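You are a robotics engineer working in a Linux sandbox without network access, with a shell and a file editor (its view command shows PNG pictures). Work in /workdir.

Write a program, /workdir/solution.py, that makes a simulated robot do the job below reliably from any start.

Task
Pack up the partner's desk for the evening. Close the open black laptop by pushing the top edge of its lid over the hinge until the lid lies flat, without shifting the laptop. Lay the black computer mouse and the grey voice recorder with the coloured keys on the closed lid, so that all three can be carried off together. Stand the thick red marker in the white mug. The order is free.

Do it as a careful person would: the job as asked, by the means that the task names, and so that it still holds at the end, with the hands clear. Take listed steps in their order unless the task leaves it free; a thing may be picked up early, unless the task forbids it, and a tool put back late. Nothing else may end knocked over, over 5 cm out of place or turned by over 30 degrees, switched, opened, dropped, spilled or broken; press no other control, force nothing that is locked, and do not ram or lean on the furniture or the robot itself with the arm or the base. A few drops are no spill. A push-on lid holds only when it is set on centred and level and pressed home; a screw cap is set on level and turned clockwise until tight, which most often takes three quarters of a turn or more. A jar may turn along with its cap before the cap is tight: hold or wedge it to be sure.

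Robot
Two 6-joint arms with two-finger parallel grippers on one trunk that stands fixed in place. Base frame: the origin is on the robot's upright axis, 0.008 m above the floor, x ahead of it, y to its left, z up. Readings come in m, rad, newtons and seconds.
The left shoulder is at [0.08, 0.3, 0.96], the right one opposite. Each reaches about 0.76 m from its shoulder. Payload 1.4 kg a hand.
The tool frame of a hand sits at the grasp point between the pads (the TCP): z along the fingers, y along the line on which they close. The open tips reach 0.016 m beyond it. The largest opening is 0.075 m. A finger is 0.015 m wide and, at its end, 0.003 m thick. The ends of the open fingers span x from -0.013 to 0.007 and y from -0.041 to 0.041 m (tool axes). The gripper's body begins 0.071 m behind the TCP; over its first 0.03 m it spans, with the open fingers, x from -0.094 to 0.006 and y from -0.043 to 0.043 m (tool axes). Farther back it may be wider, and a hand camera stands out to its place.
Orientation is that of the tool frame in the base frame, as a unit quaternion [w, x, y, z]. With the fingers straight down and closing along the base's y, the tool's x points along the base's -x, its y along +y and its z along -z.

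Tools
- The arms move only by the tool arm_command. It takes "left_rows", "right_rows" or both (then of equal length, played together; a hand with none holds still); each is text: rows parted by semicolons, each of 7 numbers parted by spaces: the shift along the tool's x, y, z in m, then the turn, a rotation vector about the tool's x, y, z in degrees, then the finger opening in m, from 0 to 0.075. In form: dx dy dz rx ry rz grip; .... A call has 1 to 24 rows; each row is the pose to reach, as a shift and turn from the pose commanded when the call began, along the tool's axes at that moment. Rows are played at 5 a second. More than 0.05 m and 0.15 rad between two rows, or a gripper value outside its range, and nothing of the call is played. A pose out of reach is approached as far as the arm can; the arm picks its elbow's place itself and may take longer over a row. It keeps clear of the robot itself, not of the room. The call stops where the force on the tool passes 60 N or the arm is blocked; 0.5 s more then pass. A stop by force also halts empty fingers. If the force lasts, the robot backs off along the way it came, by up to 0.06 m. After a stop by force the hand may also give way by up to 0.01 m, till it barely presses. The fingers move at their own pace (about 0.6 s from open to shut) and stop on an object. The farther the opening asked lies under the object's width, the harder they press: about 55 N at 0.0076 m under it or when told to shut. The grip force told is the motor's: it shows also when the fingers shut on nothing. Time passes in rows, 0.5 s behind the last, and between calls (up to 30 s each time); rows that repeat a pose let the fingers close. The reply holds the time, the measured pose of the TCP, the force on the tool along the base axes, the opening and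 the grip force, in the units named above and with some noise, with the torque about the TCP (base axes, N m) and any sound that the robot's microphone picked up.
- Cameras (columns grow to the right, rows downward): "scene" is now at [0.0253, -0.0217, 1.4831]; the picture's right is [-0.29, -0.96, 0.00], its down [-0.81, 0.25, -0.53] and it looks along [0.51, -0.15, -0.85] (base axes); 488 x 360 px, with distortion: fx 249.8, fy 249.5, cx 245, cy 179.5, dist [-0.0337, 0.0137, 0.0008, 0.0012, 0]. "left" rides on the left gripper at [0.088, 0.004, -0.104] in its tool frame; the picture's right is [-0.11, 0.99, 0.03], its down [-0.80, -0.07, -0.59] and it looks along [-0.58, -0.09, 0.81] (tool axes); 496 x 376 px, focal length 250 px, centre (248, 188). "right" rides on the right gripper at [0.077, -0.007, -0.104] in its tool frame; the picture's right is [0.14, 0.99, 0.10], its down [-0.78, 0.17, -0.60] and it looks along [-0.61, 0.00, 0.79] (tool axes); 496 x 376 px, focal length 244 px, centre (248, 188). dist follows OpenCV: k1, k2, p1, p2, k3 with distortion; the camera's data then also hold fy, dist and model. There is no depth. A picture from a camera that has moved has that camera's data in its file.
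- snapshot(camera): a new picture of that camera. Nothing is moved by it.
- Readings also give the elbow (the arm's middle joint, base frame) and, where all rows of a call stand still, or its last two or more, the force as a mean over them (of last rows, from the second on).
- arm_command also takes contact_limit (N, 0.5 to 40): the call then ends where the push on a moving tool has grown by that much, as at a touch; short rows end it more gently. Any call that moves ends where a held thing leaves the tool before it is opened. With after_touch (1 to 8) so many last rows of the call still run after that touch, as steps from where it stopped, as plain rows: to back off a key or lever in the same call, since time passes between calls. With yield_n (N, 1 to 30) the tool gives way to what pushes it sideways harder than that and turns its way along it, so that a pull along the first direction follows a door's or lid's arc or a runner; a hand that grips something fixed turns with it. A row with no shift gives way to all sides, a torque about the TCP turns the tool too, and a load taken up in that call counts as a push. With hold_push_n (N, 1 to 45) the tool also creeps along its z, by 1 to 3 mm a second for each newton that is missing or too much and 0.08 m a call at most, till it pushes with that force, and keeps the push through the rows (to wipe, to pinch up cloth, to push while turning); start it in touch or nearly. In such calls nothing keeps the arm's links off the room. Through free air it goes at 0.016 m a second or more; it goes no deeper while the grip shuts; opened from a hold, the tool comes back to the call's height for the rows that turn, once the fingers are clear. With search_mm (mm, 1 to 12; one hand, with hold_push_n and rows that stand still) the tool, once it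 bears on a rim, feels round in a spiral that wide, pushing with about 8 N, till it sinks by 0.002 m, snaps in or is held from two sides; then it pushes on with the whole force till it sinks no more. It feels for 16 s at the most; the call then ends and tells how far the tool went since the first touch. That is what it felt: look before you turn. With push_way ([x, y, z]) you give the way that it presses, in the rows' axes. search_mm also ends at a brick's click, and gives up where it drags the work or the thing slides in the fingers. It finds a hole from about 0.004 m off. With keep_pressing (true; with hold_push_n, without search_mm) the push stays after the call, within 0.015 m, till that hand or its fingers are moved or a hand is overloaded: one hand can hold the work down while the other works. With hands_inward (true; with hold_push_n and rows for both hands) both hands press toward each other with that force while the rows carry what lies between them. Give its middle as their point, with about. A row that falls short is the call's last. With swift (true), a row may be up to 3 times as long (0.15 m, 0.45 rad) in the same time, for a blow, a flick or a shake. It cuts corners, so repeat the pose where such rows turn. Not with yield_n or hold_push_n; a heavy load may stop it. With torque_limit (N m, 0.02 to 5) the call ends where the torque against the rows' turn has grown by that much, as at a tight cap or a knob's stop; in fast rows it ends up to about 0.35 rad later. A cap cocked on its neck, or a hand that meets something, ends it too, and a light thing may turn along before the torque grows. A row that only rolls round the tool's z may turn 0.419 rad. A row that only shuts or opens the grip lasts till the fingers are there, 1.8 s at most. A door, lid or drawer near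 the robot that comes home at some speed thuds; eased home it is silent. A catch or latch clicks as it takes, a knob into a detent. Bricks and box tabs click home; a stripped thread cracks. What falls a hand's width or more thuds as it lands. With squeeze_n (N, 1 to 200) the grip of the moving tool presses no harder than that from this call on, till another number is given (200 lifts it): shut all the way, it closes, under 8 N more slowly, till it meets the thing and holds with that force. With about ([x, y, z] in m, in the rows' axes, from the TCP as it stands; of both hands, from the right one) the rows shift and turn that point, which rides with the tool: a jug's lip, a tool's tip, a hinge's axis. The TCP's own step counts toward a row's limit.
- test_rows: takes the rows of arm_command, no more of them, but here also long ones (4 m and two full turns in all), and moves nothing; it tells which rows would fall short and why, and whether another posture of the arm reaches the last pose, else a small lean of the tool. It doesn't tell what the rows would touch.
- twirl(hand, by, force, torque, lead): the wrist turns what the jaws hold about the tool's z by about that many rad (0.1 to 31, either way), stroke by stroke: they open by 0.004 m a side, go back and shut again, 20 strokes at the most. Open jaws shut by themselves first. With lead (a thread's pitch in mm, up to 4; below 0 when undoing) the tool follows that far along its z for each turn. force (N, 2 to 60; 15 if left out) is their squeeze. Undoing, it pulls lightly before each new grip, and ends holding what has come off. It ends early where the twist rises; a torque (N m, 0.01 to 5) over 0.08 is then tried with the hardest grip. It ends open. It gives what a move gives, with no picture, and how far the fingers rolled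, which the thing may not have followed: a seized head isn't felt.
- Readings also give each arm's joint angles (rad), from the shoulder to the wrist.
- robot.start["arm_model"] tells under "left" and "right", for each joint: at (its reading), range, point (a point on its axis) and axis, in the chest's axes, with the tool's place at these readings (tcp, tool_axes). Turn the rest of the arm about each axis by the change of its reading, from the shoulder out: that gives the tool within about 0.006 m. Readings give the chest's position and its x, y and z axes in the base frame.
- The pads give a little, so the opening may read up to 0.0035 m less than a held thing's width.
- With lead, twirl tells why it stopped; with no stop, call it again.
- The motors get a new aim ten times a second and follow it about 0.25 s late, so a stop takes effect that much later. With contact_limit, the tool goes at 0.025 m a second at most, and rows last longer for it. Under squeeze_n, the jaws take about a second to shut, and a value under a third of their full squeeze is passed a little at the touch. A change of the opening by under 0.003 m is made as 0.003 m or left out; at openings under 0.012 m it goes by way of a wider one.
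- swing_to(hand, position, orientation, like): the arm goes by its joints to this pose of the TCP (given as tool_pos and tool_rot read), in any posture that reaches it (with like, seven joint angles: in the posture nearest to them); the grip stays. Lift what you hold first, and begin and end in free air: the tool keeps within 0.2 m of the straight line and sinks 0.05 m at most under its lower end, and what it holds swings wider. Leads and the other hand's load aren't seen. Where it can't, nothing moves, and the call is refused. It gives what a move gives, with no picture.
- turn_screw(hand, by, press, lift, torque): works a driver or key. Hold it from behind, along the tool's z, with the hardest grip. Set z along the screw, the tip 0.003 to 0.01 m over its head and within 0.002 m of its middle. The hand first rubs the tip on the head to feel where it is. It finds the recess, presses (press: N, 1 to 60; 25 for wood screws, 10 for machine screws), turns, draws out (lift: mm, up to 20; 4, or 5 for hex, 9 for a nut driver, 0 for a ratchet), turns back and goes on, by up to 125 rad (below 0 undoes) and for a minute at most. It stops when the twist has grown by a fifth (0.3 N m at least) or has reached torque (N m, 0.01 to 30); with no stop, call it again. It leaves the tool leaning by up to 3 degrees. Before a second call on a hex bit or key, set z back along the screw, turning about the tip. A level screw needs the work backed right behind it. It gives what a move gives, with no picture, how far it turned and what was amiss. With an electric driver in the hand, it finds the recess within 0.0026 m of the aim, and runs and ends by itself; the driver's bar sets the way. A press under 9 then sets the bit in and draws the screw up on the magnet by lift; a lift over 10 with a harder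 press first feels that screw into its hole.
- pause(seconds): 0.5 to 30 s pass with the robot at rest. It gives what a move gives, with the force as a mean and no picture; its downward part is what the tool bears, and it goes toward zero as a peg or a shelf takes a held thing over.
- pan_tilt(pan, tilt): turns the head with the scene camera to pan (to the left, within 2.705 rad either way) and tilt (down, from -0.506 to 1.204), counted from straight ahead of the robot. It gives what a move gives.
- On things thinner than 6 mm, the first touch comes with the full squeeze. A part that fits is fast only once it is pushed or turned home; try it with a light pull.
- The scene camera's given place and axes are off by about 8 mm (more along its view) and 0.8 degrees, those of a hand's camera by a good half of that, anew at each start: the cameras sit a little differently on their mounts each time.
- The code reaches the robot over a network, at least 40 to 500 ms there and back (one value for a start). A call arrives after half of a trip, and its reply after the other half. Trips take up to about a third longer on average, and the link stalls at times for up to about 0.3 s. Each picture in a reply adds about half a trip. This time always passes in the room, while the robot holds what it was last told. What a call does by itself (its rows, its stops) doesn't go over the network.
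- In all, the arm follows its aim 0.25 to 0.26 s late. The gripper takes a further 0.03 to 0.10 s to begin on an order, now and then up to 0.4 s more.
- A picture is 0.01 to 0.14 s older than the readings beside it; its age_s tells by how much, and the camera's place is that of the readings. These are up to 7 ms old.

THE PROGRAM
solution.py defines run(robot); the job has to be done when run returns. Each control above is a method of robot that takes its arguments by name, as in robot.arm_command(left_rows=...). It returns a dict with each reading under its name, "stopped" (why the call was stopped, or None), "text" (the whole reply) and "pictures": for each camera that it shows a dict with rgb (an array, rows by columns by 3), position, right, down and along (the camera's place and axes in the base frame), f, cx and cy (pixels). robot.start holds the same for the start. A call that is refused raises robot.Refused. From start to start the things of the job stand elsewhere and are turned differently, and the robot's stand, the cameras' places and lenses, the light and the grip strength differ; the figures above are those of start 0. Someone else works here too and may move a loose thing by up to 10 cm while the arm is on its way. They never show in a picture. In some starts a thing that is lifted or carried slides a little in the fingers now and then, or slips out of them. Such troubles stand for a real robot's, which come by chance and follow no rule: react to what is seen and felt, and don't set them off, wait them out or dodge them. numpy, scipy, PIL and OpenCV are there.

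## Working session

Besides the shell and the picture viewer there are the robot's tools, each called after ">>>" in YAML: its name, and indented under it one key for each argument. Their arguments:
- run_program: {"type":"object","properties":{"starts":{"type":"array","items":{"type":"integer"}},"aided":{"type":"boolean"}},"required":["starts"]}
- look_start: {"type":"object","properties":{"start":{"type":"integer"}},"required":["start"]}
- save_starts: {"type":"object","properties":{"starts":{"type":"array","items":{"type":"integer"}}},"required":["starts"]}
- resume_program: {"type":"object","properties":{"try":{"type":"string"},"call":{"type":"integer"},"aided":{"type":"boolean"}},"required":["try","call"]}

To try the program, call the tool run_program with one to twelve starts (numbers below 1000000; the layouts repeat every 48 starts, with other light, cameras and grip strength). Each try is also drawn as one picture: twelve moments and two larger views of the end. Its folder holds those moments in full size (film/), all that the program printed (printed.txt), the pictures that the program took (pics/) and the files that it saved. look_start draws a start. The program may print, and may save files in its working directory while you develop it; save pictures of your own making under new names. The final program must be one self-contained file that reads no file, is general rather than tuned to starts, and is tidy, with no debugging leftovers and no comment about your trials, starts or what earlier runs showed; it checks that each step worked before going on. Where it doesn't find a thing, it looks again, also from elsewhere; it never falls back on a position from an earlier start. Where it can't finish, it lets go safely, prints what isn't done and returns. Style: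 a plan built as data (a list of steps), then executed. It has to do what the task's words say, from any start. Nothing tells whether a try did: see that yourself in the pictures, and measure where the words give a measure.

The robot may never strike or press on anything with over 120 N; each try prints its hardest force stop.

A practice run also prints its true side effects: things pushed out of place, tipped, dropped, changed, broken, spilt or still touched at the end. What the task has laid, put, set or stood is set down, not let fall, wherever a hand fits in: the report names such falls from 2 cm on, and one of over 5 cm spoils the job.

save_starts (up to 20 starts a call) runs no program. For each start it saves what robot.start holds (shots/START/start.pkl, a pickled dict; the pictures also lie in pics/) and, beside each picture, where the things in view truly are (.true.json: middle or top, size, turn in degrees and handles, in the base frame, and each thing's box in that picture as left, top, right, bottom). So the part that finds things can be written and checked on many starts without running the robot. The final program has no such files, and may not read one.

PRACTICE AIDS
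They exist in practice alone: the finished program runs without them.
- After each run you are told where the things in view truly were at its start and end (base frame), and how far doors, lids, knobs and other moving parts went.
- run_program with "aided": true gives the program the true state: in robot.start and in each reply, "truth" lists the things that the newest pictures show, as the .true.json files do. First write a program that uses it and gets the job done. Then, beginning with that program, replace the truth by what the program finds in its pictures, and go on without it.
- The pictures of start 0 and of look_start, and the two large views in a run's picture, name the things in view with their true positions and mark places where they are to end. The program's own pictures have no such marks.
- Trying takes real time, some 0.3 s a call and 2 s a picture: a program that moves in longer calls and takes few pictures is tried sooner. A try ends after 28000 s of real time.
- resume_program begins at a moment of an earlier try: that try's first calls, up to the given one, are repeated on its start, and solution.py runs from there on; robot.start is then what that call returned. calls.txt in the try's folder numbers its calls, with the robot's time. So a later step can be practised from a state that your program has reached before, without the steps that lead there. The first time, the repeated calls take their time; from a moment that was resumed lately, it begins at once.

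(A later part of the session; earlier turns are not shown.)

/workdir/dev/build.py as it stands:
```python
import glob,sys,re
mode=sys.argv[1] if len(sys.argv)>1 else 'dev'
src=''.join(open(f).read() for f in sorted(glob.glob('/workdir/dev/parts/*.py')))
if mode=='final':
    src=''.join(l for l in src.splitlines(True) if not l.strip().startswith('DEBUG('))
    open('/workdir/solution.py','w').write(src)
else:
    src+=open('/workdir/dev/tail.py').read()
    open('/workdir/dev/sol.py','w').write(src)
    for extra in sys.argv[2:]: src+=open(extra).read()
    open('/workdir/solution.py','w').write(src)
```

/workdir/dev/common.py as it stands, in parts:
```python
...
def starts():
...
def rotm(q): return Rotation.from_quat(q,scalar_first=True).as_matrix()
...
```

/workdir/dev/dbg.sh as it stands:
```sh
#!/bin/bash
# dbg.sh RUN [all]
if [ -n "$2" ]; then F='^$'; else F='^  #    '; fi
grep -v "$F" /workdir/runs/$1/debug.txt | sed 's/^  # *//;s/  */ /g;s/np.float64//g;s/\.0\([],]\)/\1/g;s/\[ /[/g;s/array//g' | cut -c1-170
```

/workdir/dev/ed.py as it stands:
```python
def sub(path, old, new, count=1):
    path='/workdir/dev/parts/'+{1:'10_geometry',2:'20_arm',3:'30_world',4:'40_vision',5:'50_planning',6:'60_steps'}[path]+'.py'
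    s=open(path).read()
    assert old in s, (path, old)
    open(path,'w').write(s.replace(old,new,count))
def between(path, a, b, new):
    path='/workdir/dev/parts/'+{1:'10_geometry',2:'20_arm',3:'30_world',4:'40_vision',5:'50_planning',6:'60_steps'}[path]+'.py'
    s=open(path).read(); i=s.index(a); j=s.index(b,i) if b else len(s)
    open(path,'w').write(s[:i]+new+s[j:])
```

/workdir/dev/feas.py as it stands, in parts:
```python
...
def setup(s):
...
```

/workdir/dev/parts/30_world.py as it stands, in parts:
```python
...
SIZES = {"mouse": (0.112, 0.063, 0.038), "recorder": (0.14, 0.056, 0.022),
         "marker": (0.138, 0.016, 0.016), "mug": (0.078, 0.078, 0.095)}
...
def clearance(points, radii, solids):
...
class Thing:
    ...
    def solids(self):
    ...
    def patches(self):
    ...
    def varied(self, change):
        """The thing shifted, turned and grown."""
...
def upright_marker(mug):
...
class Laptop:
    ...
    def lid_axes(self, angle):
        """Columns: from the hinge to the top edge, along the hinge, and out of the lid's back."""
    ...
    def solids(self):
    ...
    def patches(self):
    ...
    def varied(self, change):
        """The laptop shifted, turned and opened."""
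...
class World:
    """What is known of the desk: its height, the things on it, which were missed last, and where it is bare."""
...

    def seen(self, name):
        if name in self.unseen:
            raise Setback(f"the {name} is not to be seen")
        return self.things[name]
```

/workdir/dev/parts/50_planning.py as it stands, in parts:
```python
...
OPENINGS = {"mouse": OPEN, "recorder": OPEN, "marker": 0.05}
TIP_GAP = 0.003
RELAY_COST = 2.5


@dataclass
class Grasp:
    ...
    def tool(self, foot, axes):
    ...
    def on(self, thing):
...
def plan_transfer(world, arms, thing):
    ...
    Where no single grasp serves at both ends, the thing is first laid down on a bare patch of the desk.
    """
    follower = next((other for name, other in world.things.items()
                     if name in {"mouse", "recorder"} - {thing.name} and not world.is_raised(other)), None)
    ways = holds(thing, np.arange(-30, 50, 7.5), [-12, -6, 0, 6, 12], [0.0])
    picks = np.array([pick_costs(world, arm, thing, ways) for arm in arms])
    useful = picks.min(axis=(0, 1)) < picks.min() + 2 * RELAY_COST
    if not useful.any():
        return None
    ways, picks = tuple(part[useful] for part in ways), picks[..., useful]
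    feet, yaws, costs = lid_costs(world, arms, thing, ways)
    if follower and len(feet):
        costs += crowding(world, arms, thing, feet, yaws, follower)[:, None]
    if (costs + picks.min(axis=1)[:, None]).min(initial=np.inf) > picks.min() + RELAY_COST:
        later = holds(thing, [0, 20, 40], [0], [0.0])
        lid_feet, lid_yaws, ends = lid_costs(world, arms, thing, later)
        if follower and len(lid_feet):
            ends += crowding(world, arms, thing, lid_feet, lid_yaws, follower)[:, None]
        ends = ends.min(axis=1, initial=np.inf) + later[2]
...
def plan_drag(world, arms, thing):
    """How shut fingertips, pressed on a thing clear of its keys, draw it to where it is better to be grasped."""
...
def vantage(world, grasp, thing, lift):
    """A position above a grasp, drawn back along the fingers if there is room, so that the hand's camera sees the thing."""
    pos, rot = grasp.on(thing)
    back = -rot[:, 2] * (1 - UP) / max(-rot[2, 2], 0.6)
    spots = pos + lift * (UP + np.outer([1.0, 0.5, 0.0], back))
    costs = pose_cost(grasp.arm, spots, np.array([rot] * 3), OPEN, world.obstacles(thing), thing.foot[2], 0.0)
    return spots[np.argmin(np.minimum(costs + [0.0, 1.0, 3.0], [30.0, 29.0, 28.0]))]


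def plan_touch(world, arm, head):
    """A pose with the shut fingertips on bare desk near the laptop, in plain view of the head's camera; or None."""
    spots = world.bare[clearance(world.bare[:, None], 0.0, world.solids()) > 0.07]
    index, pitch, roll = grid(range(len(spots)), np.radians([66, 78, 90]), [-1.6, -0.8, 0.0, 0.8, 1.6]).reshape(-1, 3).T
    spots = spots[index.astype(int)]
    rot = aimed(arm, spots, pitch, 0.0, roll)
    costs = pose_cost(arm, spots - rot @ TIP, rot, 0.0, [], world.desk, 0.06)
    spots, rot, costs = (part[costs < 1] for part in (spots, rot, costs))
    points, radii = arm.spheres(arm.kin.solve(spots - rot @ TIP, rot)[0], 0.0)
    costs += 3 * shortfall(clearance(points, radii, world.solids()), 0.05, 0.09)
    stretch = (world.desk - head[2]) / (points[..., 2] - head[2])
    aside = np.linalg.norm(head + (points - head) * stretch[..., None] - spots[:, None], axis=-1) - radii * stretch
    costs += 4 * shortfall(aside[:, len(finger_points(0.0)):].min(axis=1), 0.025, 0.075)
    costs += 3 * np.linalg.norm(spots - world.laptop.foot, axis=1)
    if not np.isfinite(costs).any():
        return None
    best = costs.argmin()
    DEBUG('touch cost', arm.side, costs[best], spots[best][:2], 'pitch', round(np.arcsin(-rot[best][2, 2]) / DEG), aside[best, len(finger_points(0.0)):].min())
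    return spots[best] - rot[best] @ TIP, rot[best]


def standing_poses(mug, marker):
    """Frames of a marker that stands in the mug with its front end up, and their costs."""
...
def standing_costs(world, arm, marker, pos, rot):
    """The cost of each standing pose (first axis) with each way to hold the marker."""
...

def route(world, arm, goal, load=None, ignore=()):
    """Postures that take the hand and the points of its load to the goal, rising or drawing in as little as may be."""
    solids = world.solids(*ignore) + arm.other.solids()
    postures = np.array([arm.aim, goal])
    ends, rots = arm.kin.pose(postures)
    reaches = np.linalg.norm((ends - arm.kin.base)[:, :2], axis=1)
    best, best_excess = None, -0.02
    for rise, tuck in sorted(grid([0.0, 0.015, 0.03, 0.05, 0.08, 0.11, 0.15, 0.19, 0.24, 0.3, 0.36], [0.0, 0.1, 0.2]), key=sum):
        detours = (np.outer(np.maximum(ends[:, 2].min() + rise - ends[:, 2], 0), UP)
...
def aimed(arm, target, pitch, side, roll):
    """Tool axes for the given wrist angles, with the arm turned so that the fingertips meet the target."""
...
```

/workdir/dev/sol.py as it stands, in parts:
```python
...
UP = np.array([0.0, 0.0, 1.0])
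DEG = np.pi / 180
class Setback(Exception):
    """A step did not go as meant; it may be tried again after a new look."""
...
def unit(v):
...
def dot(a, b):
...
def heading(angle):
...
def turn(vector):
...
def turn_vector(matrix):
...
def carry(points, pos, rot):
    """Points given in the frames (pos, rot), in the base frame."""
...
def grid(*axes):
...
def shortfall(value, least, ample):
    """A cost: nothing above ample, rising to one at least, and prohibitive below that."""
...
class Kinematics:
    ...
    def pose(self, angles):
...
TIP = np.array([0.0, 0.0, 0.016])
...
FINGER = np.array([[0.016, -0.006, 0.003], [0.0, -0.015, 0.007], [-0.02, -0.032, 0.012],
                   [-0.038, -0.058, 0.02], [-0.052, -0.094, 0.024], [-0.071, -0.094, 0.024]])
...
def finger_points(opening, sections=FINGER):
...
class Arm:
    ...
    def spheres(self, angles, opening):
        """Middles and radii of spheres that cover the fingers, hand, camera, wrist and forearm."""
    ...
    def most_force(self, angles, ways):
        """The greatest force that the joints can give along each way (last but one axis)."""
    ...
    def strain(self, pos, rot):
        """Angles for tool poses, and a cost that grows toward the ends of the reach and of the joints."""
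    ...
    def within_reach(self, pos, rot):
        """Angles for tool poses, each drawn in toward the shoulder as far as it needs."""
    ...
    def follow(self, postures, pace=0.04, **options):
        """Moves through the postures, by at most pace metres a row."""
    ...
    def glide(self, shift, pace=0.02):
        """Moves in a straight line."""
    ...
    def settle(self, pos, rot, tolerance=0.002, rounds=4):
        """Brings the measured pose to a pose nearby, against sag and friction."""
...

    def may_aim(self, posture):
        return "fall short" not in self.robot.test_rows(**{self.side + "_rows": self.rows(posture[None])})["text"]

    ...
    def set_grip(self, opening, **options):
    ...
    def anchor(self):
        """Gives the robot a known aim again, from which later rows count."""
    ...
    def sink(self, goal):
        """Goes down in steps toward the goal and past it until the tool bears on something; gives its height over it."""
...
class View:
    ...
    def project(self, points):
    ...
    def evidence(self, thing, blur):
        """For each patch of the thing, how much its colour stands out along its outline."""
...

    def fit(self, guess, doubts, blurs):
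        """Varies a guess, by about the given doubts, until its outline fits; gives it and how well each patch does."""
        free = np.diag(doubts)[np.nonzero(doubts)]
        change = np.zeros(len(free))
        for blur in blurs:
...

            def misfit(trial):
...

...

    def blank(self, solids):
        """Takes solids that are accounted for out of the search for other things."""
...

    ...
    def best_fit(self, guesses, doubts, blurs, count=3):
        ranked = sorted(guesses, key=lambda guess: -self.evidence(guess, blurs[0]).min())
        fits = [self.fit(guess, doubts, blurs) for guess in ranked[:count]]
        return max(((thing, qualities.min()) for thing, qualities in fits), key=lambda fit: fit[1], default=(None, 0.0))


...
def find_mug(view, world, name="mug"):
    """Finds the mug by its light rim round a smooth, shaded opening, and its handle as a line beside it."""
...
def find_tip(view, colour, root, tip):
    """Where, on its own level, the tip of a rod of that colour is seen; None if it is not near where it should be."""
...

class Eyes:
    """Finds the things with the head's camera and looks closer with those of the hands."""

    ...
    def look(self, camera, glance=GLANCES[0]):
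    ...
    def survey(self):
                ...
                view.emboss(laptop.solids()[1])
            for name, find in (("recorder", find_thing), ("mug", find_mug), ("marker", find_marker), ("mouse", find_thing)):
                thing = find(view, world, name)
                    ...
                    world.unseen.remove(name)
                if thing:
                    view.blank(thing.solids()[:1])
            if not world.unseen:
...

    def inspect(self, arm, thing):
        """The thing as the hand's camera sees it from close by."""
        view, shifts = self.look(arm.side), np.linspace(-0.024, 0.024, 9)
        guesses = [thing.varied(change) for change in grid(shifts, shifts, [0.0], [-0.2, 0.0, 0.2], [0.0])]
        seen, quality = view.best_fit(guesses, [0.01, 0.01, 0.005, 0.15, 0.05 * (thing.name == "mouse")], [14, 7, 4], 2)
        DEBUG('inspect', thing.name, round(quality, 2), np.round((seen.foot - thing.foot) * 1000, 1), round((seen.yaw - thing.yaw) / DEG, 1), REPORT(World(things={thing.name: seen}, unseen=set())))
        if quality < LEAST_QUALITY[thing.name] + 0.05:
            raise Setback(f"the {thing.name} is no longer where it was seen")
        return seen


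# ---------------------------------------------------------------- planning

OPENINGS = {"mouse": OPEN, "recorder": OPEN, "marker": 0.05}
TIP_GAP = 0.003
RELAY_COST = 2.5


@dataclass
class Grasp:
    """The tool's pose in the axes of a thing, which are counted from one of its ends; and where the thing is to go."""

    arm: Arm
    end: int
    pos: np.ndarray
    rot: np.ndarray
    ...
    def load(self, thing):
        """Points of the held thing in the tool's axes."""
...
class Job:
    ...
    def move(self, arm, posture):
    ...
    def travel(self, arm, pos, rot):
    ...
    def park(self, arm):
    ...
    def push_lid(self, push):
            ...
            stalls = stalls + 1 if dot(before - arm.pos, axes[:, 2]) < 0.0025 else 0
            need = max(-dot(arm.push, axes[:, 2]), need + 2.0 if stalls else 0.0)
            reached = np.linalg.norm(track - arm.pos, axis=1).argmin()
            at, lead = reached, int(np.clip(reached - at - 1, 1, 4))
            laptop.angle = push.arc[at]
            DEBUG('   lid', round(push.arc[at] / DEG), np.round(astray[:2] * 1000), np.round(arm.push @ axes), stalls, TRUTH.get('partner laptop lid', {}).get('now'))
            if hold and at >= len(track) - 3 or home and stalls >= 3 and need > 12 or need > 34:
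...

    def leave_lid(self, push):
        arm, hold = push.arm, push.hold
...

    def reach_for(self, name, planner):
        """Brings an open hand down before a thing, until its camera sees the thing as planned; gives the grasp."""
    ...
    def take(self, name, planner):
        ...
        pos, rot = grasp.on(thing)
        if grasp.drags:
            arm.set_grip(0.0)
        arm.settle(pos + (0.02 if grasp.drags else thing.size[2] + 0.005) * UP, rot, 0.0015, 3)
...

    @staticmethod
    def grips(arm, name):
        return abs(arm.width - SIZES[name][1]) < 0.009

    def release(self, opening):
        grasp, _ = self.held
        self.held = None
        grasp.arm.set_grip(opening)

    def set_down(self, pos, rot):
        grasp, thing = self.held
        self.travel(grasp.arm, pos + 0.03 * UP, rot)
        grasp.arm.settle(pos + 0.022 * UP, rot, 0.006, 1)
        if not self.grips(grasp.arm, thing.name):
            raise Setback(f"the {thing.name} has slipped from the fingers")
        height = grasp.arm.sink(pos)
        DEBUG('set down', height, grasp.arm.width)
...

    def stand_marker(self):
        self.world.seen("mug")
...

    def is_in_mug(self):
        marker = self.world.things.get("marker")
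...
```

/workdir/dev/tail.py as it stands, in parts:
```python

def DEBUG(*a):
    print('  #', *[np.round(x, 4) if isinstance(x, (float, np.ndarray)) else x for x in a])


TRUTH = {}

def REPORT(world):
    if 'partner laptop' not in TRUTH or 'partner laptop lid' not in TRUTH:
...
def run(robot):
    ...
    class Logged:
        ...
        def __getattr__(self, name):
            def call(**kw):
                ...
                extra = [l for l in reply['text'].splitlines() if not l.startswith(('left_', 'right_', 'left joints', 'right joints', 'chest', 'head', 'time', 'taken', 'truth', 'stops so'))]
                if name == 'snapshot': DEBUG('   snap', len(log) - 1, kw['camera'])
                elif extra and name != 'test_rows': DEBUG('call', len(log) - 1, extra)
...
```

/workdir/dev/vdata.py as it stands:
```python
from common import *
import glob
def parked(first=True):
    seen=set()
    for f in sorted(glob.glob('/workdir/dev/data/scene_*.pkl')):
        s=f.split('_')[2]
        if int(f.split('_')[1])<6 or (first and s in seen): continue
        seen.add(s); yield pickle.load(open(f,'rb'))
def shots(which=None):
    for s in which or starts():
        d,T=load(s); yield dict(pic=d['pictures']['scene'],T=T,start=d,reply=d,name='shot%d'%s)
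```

View /tmp/a.png

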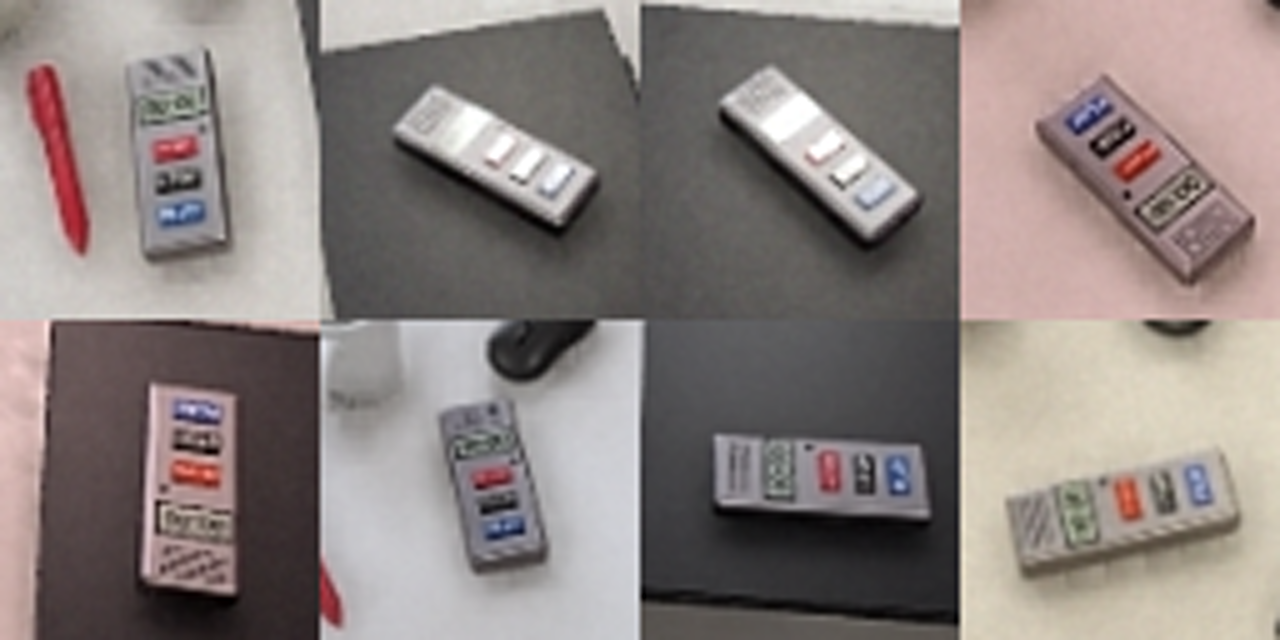

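```bash
cd /workdir/dev; cat > t3.py <<'E'
from feas import *
sol.DEBUG=lambda *a:None
arms,w=setup(5); print(arms[0].kin.links,arms[0].kin.wrist_in_tool,arms[0].kin.low,arms[0].kin.high)
wrists = grid(np.radians(np.arange(99, 2, -3.0)), np.linspace(-1.2, 1.2, 13), np.linspace(-1.6, 1.6, 9))
for s in (4,5,16,21,26,32):
    arms,w=setup(s); L=w.laptop
    for angle in (L.angle,80*DEG,58*DEG):
      o=[]
      for ov in (0.036,0.06,0.085):
        best=(0,)
        for arm in arms:
          for place in (-0.135,0,0.135):
            radial, along, back = L.lid_axes(angle).T
            edge = L.hinge + L.LENGTH * radial + place * along
            rot = aimed(arm, edge, *wrists.T)
            free = unit(np.cross(along, rot[..., 2])); onward=np.cross(free,along)
            slant = np.arctan2(dot(free, radial), dot(free, back))
            sections = interp1d(FINGER[:, 0], FINGER, axis=0)(np.linspace(FINGER[0, 0], FINGER[5, 0], 16))
            points = carry(finger_points(0.0, sections), -rot @ TIP, rot)
            depths = np.where(dot(points, onward[:, None]) > -ov, dot(points, free[:, None]), 1.0)
            pos=edge-(depths.min(axis=1)[:, None] * free - ov * onward)-rot@TIP
            slant=slant+(depths[:, :4].min(axis=1) - depths.min(axis=1))/ov
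            post,cost=arm.strain(pos,rot); ok=np.isfinite(cost)&(slant>0)&(np.linalg.norm(np.cross(along, rot[..., 2]), axis=-1)>0.6)
            if not ok.any(): continue
            leans = slant[ok, None] + 36*DEG*np.linspace(-1, 1, 7)
            ways = -np.cos(leans)[..., None] * back - np.sin(leans)[..., None] * radial
            cap=arm.most_force(post[ok],ways)*np.cos(leans); i,j=np.unravel_index(cap.argmax(),cap.shape)
            best=max(best,(round(cap[i,j],1),arm.side[0],place,*np.round(wrists[ok][i]/DEG).astype(int),round(slant[ok][i]/DEG),round(leans[i,j]/DEG)))
        o.append(' '.join(map(str,best)))
      print(s,round(angle/DEG),' | '.join(o))
E
python3 t3.py; grep -n -i "hold_push\|yield_n" exp*.py blocked.py | head -5; ./dbg.sh 024_start5 a | grep '^lid\|^plan\|^held\|^snap' | sed -n '8,40p' | awk 'NR%2'; sed -n '44,75p' /workdir/runs/024_start5/calls.txt | cut -c1-60 | awk 'NR%3==0'
```

```text
[np.float64(0.26403706179246883), np.float64(0.25225538646379786), np.float64(0.07401845578243786)] [-0.044  -0.     -0.1663] [-3.0194 -3.1068 -0.2049 -1.296  -1.5358 -2.0595] [2.5831 0.4885 2.8146 1.7758 1.5359 2.0595]
4 102 16.8 r 0.135 33 0 0 69 33 | 15.8 r 0.135 30 0 0 72 36 | 13.8 r 0.135 24 0 0 78 42
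4 80 28.5 r 0.135 54 57 -46 63 27 | 30.2 r 0.135 54 -57 69 62 26 | 28.4 r 0.135 45 -57 69 63 27
4 58 35.7 r 0.135 81 57 -46 29 -7 | 35.7 r 0.135 69 69 -46 44 8 | 36.0 r 0.135 69 69 -46 38 2
5 102 25.9 r 0 63 -46 92 68 32 | 30.9 r 0 63 -46 92 57 21 | 32.9 r 0 63 -46 92 51 15
5 80 35.2 r 0.135 81 -57 46 48 12 | 35.9 r 0.135 81 -57 46 39 3 | 36.0 r 0.135 78 -57 46 36 0
5 58 35.9 r 0.135 99 57 -23 32 -4 | 35.8 r 0.135 99 69 0 43 7 | 36.0 r 0.135 99 69 0 37 1
16 105 16.8 r 0.135 36 0 0 69 33 | 15.8 r 0.135 33 0 0 72 36 | 13.7 r 0.135 27 0 0 78 42
16 80 31.4 r 0.135 63 57 -46 57 21 | 30.6 r 0.135 60 -57 46 57 21 | 32.9 r 0.135 60 -57 69 55 19
16 58 35.8 r 0.135 84 57 -46 29 -7 | 35.7 r 0.135 69 69 -23 41 5 | 36.0 r 0.135 69 -69 46 38 2
21 105 32.6 r 0.135 66 -46 92 42 6 | 33.9 r 0.135 72 -46 92 27 -9 | 34.1 r 0.135 75 -46 92 19 -5
21 80 32.1 r 0.135 75 -46 92 0 -12 | 29.9 r 0.135 66 -46 92 0 -12 | 30.6 r 0.135 78 57 -23 61 25
21 58 35.3 r 0.135 93 57 0 39 3 | 34.6 r 0.135 99 57 0 43 7 | 35.8 r 0.135 99 57 0 38 2
26 103 21.0 r 0.135 51 -34 69 69 33 | 20.0 r 0.135 45 -23 0 59 23 | 18.7 r 0.135 42 -11 0 61 25
26 80 33.9 r 0.135 72 -57 46 51 15 | 35.7 r 0.135 72 -57 46 43 7 | 36.0 r 0.135 75 -57 69 38 2
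26 58 35.4 r 0.135 93 57 -23 31 -5 | 35.9 r 0.135 93 69 0 40 4 | 36.0 r 0.135 96 69 -23 36 0
32 104 23.2 r -0.135 54 -46 69 72 36 | 22.0 r 0.135 48 46 0 56 20 | 21.3 r -0.135 51 -34 92 68 32
32 80 34.9 r 0 75 -57 46 50 14 | 35.3 r 0 78 -57 46 47 11 | 35.9 r 0 78 -57 46 41 5
32 58 35.9 r 0 96 -57 46 32 -4 | 36.0 r -0.135 96 57 -23 34 -2 | 36.0 r 0 81 69 -23 36 0
held [-1. -2. 1.] [0.3 0. -7.5]
held [-1. -1. -2.] [3.3 -0.7 -16.9]
held [-2. -0. -4.] [5.2 -1.2 -22.3]
held [-3. 1. -7.] [7. -1.7 -27.3]
held [-4. 3. -13.] [9.8 -2.5 -32.1]
held [-3. 3. -12.] [12. -3.1 -31.8]
held [-1. 2. -10.] [13.7 -3.6 -31.8]
lid 99 [-2. 2.] [-13. 0. -23.] 5 101.8
lid 99 [-2. 2.] [-14. 0. -23.] 6 101.6
held [-0. 2. -9.] [15.6 -4.4 -31.8]
lid 98 [-1. 3.] [-13. 0. -22.] 9 100.7
plan right 0.764 [20.58 38.54 0.55]
lid 99 [-1. 1.] [-2. -0. -2.] 0 100.7
lid 99 [-1. 3.] [-4. -0. -5.] 1 100.7
lid 99 [-1. 4.] [-6. -0. -8.] 2 100.6
held [1. 1. -3.] [7. -1.8 -19.9]
lid 96 [-1. 5.] [-10. -0. -14.] 0 100.5
46 82.1 s arm_command
49 83.5 s test_rows
52 85.8 s arm_command
55 87.0 s test_rows
58 89.1 s arm_command
61 90.1 s test_rows
64 92.2 s arm_command
67 93.2 s test_rows
70 95.0 s arm_command
73 96.0 s test_rows
```

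```bash
cd /workdir/dev; cp /workdir/solution.py /tmp/sol_keep.py; cat > t4.py <<'E'
from common import *
from sol import *
log=pickle.load(open('/workdir/runs/024_start5/log.pkl','rb'))
for i,(n,kw,r) in enumerate(log[:75]):
    if n=='swing_to' and kw['hand']=='right': P,R=np.array(kw['position']),rotm(kw['orientation'])
    if n=='arm_command' and 'right_rows' in kw:
        row=np.array(kw['right_rows'].split(';')[-1].split(),float); P,R=P+R@row[:3],R@turn(row[3:6]*DEG)
        if i>55: print(i,np.round(np.linalg.norm(turn_vector(R.T@rotm(r['right_tool_rot']))),2),np.round(P-r['right_tool_pos'],3),r['right_force'],np.round(R.T@unit(-np.array(r['right_force'])),3).tolist())
E
python3 t4.py
```

```text
58 0.37 [-0.06   0.017 -0.084] [14.9, -4.3, 9.7] [0.192, 0.976, -0.1]
62 0.52 [-0.089  0.019 -0.111] [17.7, -7.5, 12.4] [0.022, 0.999, 0.024]
66 0.53 [-0.094  0.021 -0.11 ] [14.0, -10.1, 10.2] [-0.187, 0.981, -0.045]
70 0.54 [-0.094  0.022 -0.109] [15.3, -10.6, 9.9] [-0.169, 0.982, -0.086]
72 0.53 [-0.094  0.022 -0.109] [17.0, -10.1, 10.3] [-0.107, 0.99, -0.089]
```

```bash
cd /workdir/dev; cat > /workdir/solution.py <<'E'
import numpy as np
def run(robot):
    def show(r):
        T={t['name']:t for t in r['truth']}
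        print(r['time'],r['right_tool_pos'],r['right_force'],T.get('partner laptop lid',{}).get('now'),r['stopped'],[l[:150] for l in r['text'].splitlines() if not l.startswith(('left','right','chest','head','time','taken','truth'))])
    show(robot.start)
    for n in (25,32,40):
        r=robot.arm_command(right_rows=';'.join(['0 0 0 0 0 0 0']*8),hold_push_n=n,push_way=[0.0,1.0,0.0],keep_pressing=True)
        show(r)
        if r['stopped']: break
    raise SystemError('experiment only')
E
```

```text
(no output)
```

>>> resume_program:
  try: "024_start5"
  call: 66
  aided: true

```text
start 5: the program crashed; ended at 100 s after 3 calls; force stops 0; side effects: partner laptop is still touched; partner laptop lid is still touched; picture: runs/025_start5/film.png
truly, at the start (base frame, m): partner laptop lid middle [0.597, -0.277, 0.893], turned to 102.3 degrees (shut 0.0, open 105.0); computer mouse middle [0.67, 0.046, 0.771], turned 107.0 degrees; partner laptop middle [0.457, -0.231, 0.761], turned -108.0 degrees; voice recorder middle [0.478, 0.068, 0.765], turned 14.0 degrees; marker middle [0.557, 0.281, 0.763], turned 158.0 degrees; mug middle [0.667, 0.185, 0.801], turned -84.0 degrees; partner laptop print key middle [0.452, -0.387, 0.768], slid to -0.0 (shut 0.0, open 0.002); partner laptop power key middle [0.503, -0.403, 0.768], slid to -0.0 (shut 0.0, open 0.002); voice recorder record key middle [0.479, 0.065, 0.778], slid to -0.0 (shut 0.0, open 0.002); voice recorder stop key middle [0.484, 0.043, 0.778], slid to -0.0 (shut 0.0, open 0.002); voice recorder play key middle [0.49, 0.022, 0.778], slid to -0.0 (shut 0.0, open 0.002)
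truly, at the end (base frame, m): partner laptop lid middle [0.565, -0.266, 0.896], turned to 86.6 degrees (shut 0.0, open 105.0); computer mouse middle [0.67, 0.046, 0.771], turned 107.0 degrees; partner laptop middle [0.457, -0.231, 0.761], turned -108.0 degrees; voice recorder middle [0.478, 0.068, 0.765], turned 14.0 degrees; marker middle [0.557, 0.281, 0.763], turned 158.0 degrees; mug middle [0.667, 0.185, 0.801], turned -84.0 degrees; voice recorder play key middle [0.49, 0.022, 0.778], slid to -0.0 (shut 0.0, open 0.002); voice recorder stop key middle [0.484, 0.043, 0.778], slid to -0.0 (shut 0.0, open 0.002); voice recorder record key middle [0.479, 0.065, 0.778], slid to -0.0 (shut 0.0, open 0.002); partner laptop print key middle [0.452, -0.387, 0.768], slid to -0.0 (shut 0.0, open 0.002); partner laptop power key middle [0.503, -0.403, 0.768], slid to -0.0 (shut 0.0, open 0.002); costs sheet middle [0.84, -0.27, 0.754], its own corners [[0.891, -0.195, 0.754], [0.786, -0.197, 0.754], [0.79, -0.345, 0.754], [0.894, -0.343, 0.754]], 100% lying open
truly, parts that move: partner laptop lid turns from 0 (shut) to 105 (open) degrees: 102.3 at the start, 86.6 to 102.3 on the way, 86.6 at the end; partner laptop print key slides from 0 (shut) to 2 (open) mm: -0 at the start, -0 to -0 on the way, -0 at the end; partner laptop power key slides from 0 (shut) to 2 (open) mm: -0 at the start, -0 to -0 on the way, -0 at the end; voice recorder record key slides from 0 (shut) to 2 (open) mm: -0 at the start, -0 to -0 on the way, -0 at the end; voice recorder stop key slides from 0 (shut) to 2 (open) mm: -0 at the start, -0 to -0 on the way, -0 at the end; voice recorder play key slides from 0 (shut) to 2 (open) mm: -0 at the start, -0 to -0 on the way, -0 at the end
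93.1 [0.6534, -0.2129, 1.0063] [14.6, -11.6, 10.2] 101.9 None []
95.3 [0.6468, -0.2109, 1.0057] [21.8, -8.8, 13.9] 100.4 None []
97.5 [0.6288, -0.2052, 1.008] [21.6, -9.7, 18.3] 96.0 None []
99.7 [0.5949, -0.1922, 1.0071] [17.0, -10.7, 24.9] 86.6 None []
Traceback (most recent call last):
  File "solution.py", line 11, in run
    raise SystemError('experiment only')
SystemError: experiment only
```

```bash
cd /workdir/dev; python3 - <<'E'
from ed import *
# --- stiff lids
sub(2,'''    def may_aim(self''','''    def press(self, force):
        """Lets the robot's force control push for a moment; the aim is then unknown until the arm is anchored."""
        way = unit(force) @ self.kin.pose(self.aim)[1]
        self.follow([self.aim] * 8, hold_push_n=float(np.linalg.norm(force)), push_way=way.tolist(), keep_pressing=True)

    def may_aim(self''')
sub(6,'''            need = max(-dot(arm.push, axes[:, 2]), need + 2.0 if stalls else 0.0)
''','''            need = max(-dot(arm.push, axes[:, 2]), need + 2.0 if stalls else 0.0)
            if not home and need > max(6 - dot(arm.push, axes[:, 2]), 16):
                self.push_harder(arm, unit(force - (inward[1] - inward[0]) * axes[:, 0]), -axes[:, 2])
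                need, stalls = 12.0, 0
''')
sub(6,'''    def leave_lid(self''','''    @staticmethod
    def push_harder(arm, way, onward):
        """Takes a stiff lid some way onward under the robot's force control, with a push that grows bit by bit."""
        start = arm.pos
        try:
            for force in np.minimum(dot(arm.push, way) + 4 * np.arange(1, 9), 44.0):
                arm.press(force * way)
                DEBUG('   harder', round(force), np.round((arm.pos - start) * 1000), arm.reply[arm.side + '_force'], TRUTH.get('partner laptop lid', {}).get('now'))
                if np.linalg.norm(arm.pos - start) > 0.05:
                    break
        finally:
            arm.anchor()
        if dot(arm.pos - start, onward) < 0.005:
            raise Setback("the lid does not give")

    def leave_lid(self''')

# --- fits with a prior round the guess
between(4,'    def fit(self','    def blank(','''    def fit(self, guess, doubts, blurs, trust=0.003, starts=None):
        """Varies a guess along the rows of doubts until its outline fits; gives it and how well each patch does."""
        doubts = doubts[doubts.any(axis=1)]
        change = np.zeros(len(doubts))
        for blur in blurs:
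            ideal = self.ideal(guess.varied(change @ doubts), blur)

            def misfit(trial):
                return trust * dot(trial, trial) - np.mean(self.evidence(guess.varied(trial @ doubts), blur) / ideal)

            if starts is not None and blur == blurs[0]:
                change = min(starts[:, :len(doubts)], key=misfit)
            simplex = change + np.eye(len(doubts) + 1, len(doubts), -1) * blur / blurs[0]
            change = minimize(misfit, change, method="Nelder-Mead",
                              options={"initial_simplex": simplex, "xatol": 0.02, "fatol": np.inf, "maxfev": 250}).x
        thing = guess.varied(change @ doubts)
        return thing, self.evidence(thing, blur) / ideal

''')
sub(4,'self.fit(guess, doubts, blurs) for','self.fit(guess, np.diag(doubts), blurs) for')
between(4,'    def inspect(',None,'''    def inspect(self, arm, thing):
        """The thing where the arm has to go for it: as the hand's camera sees it, allowing for the arm's own errors."""
        view, steps = self.look(arm.side), np.linspace(-3, 3, 9)
        doubts = np.diag([0.0, 0.0, 0.0, 0.09, 0.04 * (thing.name == "mouse")])
        doubts[:3, :3] = np.linalg.cholesky(0.01 * np.linalg.inv(arm.stiffness) + np.diag(1 - UP) * 0.004 ** 2).T
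        seen, qualities = view.fit(thing, doubts, [12, 7, 4], 0.008, grid(steps, steps, steps, [0.0], [0.0]))
        DEBUG('inspect', thing.name, np.round(qualities, 2), np.round((seen.foot - thing.foot) * 1000, 1), round((seen.yaw - thing.yaw) / DEG, 1), REPORT(World(things={thing.name: seen}, unseen=set())))
        DEBUG(NOTE(view, thing, seen))
        if qualities.mean() < 0.13 or np.linalg.norm(seen.foot - thing.foot) > 0.04:
            raise Setback(f"the {thing.name} is no longer where it was seen")
        return seen

    def search(self, arm, name):
        """Looks for a thing from a raised hand, whose view is lined up by the things that the head sees, too."""
        world, view = self.world, self.look(arm.side)
        view.blank(world.laptop.solids())
        found = {other: find(view, world, other) for other, find in FINDERS.items()}
        shifts = [world.things[other].foot - thing.foot for other, thing in found.items()
                  if thing and other not in world.unseen]
        shifts = [shift * (1 - UP) for shift in shifts if np.linalg.norm(shift) < 0.08]
        DEBUG('search', name, bool(found[name]), np.round(np.array(shifts) * 1000).tolist())
        if found[name] and shifts:
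            world.things[name] = replace(found[name], foot=found[name].foot + np.median(shifts, axis=0))
            world.unseen.remove(name)
''')
sub(4,'''class Eyes:''','''FINDERS = {"recorder": find_thing, "mug": find_mug, "marker": find_marker, "mouse": find_thing}


class Eyes:''')
sub(4,'''(("recorder", find_thing), ("mug", find_mug), ("marker", find_marker), ("mouse", find_thing)):''','FINDERS.items():')
sub(4,'''                if thing:
                    view.blank(thing.solids()[:1])''','''                if name in world.things:
                    view.blank((thing or world.things[name]).solids()[:1])''')
sub(4,'''< 0.3:
        return None
    foot''','''< 0.62:
        return None
    foot''')

between(6,'    def reach_for(','        if grasp.drags:\n            arm.glide(-0.004','''    def find(self, name):
        """A thing as it was seen just now; if the head missed it, the hands' cameras look for it from elsewhere."""
        for arm in self.arms:
            if name in self.world.unseen:
                middle = np.mean([thing.foot for thing in (self.world.laptop, *self.world.things.values())], axis=0)
                self.move(arm, np.r_[np.arctan2(*(middle - arm.kin.base)[1::-1]), arm.rest[1:]])
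                self.eyes.search(arm, name)
                self.park(arm)
        if name in self.world.unseen:
            raise Setback(f"the {name} is not to be seen")
        return self.world.things[name]

    def line_up(self, grasp, thing):
        """Brings the open hand down before a thing, looking at each stage; gives the thing as last seen."""
        arm, seen = grasp.arm, thing
        arm.set_grip(OPENINGS[thing.name])
        for stage, height in enumerate([0.05, 0.025, 0.012]):
            lift = height + (0.015 if grasp.drags else thing.size[2])
            pos, rot = grasp.on(seen)
            pos = pos + vantage(self.world, grasp, thing, lift)
            if stage == 0:
                self.travel(arm, pos, rot)
            arm.settle(pos, rot, 0.003)
            before, seen = seen, self.eyes.inspect(arm, thing)
            if stage and np.linalg.norm(seen.foot - before.foot) > 0.018:
                raise Setback(f"the {thing.name} is no longer where it was seen")
        return seen

    def take(self, name, planner):
        """Lifts a thing and gives the grasp; a thing that cannot be grasped where it lies is drawn nearer instead."""
        thing = self.find(name)
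        grasp = planner(self.world, self.arms, thing) or plan_drag(self.world, self.arms, thing)
        DEBUG('grasp', grasp.arm.side, 'tilt %.0f lean %.0f' % (np.degrees(np.arctan2(grasp.rot[0, 2], -grasp.rot[2, 2])), np.degrees(np.arcsin(grasp.rot[1, 2]))), grasp.foot)
        arm, (pos, rot) = grasp.arm, grasp.on(self.line_up(grasp, thing))
        if grasp.drags:
            arm.set_grip(0.0)
        arm.settle(pos + (0.018 if grasp.drags else thing.size[2] + 0.004) * UP, rot, 0.0015, 3)
        height = arm.sink(pos)
        DEBUG('down', height)
        if height > 0.6 * thing.size[2] + 0.007 or grasp.drags and height < -0.6 * thing.size[2]:
            raise Setback(f"the fingers did not come down on the {name} as meant")
''')
between(3,'\n    def seen(self, name):',None,'')
sub(5,'''"""A position above a grasp, drawn back along the fingers if there is room, so that the hand's camera sees the thing."""''','''"""The way up from a grasp, slanting back along the fingers if there is room, so that the camera sees the thing."""''')
sub(5,'''    return spots[np.argmin(np.minimum(costs + [0.0, 1.0, 3.0], [30.0, 29.0, 28.0]))]''','''    return spots[np.argmin(np.minimum(costs + [0.0, 1.0, 3.0], [30.0, 29.0, 28.0]))] - pos''')

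# --- the marker: see the mug from a place where the hand does not hide it
sub(5,'''def plan_touch(''','''def in_sight(points, radii, head, spots):
    """How far spheres stay from hiding the spots from the head, measured on the spots' level."""
    stretch = (spots[..., None, 2] - head[2]) / (points[..., 2] - head[2])
    aside = np.linalg.norm(head + (points - head) * stretch[..., None] - spots[..., None, :], axis=-1)
    return (aside - radii * stretch).min(axis=-1)


def plan_touch(''')
between(5,'    stretch = (world.desk - head[2])','    costs += 3 * np.linalg.norm(spots - world.laptop','''    fingers = len(finger_points(0.0))
    costs += 4 * shortfall(in_sight(points[:, fingers:], radii[fingers:], head, spots), 0.025, 0.075)
''')
sub(5,", aside[best, len(finger_points(0.0)):].min())",")")
sub(5,'''def route(''','''def standoff(world, arm, pos, rot, head):
    """The least shift of a hand from a pose over the mug that lets the head see the mug's rim."""
    far, way, rise = grid([0.0, 0.025, 0.05, 0.075, 0.1, 0.14], np.radians(np.arange(0, 360, 30)), [0.0, 0.03]).T
    shifts = far[:, None] * heading(way) + np.outer(rise, UP)
    points, radii = arm.spheres(arm.within_reach(pos + shifts, rot), 0.02)
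    sight = in_sight(points, radii, head, world.things["mug"].foot + SIZES["mug"][2] * UP)
    costs = far + rise + 5 * np.maximum(0.046 - sight, 0) + (clearance(points, radii, world.solids("marker")) < 0.01)
    return shifts[costs.argmin()]


def route(''')
between(6,'    def stand_marker(','    def is_in_mug','''    def aim_marker(self, grasp, marker):
        """Brings the marker near the mug and looks at both; gives the tool's pose for standing it in there."""
        arm, world = grasp.arm, self.world
        for _ in range(3):
            mug = world.things["mug"]
            feet, axes, _ = standing_poses(mug, marker)
            costs = standing_costs(world, arm, marker, grasp.pos[None], grasp.rot[None])
            if not np.isfinite(costs).any():
                raise Setback("the mug is out of reach with the marker held this way")
            pos, rot = grasp.tool(feet[costs.argmin()], axes[costs.argmin()])
            near = pos + OVER_MUG + standoff(world, arm, pos + OVER_MUG, rot, self.eyes.head)
            self.travel(arm, near + 0.015 * UP, rot)
            arm.settle(near, rot, 0.004)
            self.check_hold()
            view = self.eyes.look("scene")
            seen = find_mug(view, world)
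            if not seen:
                raise Setback("the mug is no longer where it was seen")
            world.things["mug"] = seen
            if np.linalg.norm(seen.foot - mug.foot) < 0.015:
                rod = (marker.size * [[0.0, 0.0, 0.5], [-0.47, 0.0, 0.5]] - grasp.pos) @ grasp.rot
                root, tip = carry(rod, arm.pos, arm.rot)
                plain = in_sight(*arm.spheres(arm.angles, arm.width), self.eyes.head, tip) > 0.01
                seen_tip = find_tip(view, "red", root, tip) if plain else None
                DEBUG('mug', REPORT(World(things={'mug': seen}, unseen=set())), np.round((near - pos - OVER_MUG) * 1000), 'tip', plain, None if seen_tip is None else np.round((seen_tip - tip) * 1000))
                return pos + seen.foot - mug.foot + (0.0 if seen_tip is None else 0.8 * (tip - seen_tip)), rot
        raise Setback("the mug does not stay in one place")

    def stand_marker(self):
        self.find("mug")
        grasp = self.take("marker", plan_marker_grasp)
        if not grasp:
            return
        arm = grasp.arm
        for _ in range(3):
            pos, rot = self.aim_marker(*self.held)
            arm.glide(pos + OVER_MUG - arm.pos)
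            arm.settle(pos + OVER_MUG, rot, 0.003)
            height = arm.sink(pos)
            DEBUG('in mug', height, arm.width)
            if height < 0.035:
                self.release(0.035)
                self.world.things["marker"] = upright_marker(self.world.things["mug"])
                arm.glide(0.06 * unit(UP - rot[:, 2]))
                return
            arm.glide(pos + OVER_MUG + 0.02 * UP - arm.kin.pose(arm.aim)[0])
        raise Setback("the marker did not go into the mug")

''')
sub(6,'''        if not self.grips(grasp.arm, thing.name):
            raise Setback(f"the {thing.name} has slipped from the fingers")
''','''        self.check_hold()
''')
sub(6,'''    def release(self''','''    def check_hold(self):
        grasp, thing = self.held
        if not self.grips(grasp.arm, thing.name):
            raise Setback(f"the {thing.name} has slipped from the fingers")

    def release(self''')
sub(5,'RELAY_COST = 2.5\n','RELAY_COST = 2.5\nOVER_MUG = (SIZES["mug"][2] + 0.025) * UP\n')
E
python3 - <<'E'
s=open('/workdir/dev/tail.py').read()
s=s.replace("def DEBUG(*a):\n","def DEBUG(*a):\n    if a[0] is None: return\n")
s=s.replace("def REPORT(world):","""def NOTE(view, thing, seen):
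    import os
    if os.path.exists('vdata.py'): return
    im = np.ascontiguousarray(LAST['rgb']).copy()
    for t, col in ((thing, (0, 120, 255)), (seen, (0, 255, 0))):
        for parts in t.patches().values():
            for p in parts: cv2.polylines(im, [cv2.convexHull(np.int32(view.project(p) * 16))], True, col, 1, cv2.LINE_AA, 4)
    cv2.imwrite('fit_%03d_%s.jpg' % (LAST['call'], thing.name), im[..., ::-1])


LAST = {}


def REPORT(world):""")
s=s.replace("if name == 'snapshot': DEBUG(","if name == 'snapshot': LAST.update(rgb=reply['pictures'][kw['camera']]['rgb'], call=len(log) - 1); DEBUG(")
open('/workdir/dev/tail.py','w').write(s)
E
python3 build.py dev; python3 feas.py 0 5
```

```text
0 1s 150/150 130/78 0.5 rec r t38 l0 | -0.4 2.1 33.0 [-155.   41.] mou DRAG 1.2 mou l t38 l0 | 2.4 mar l t0 l-6
5 1s 136/136 76/76 0.6 rec l t38 l0 | 6.0 mou l t45 l-12 | 6.4 mar l t-30 l12
```

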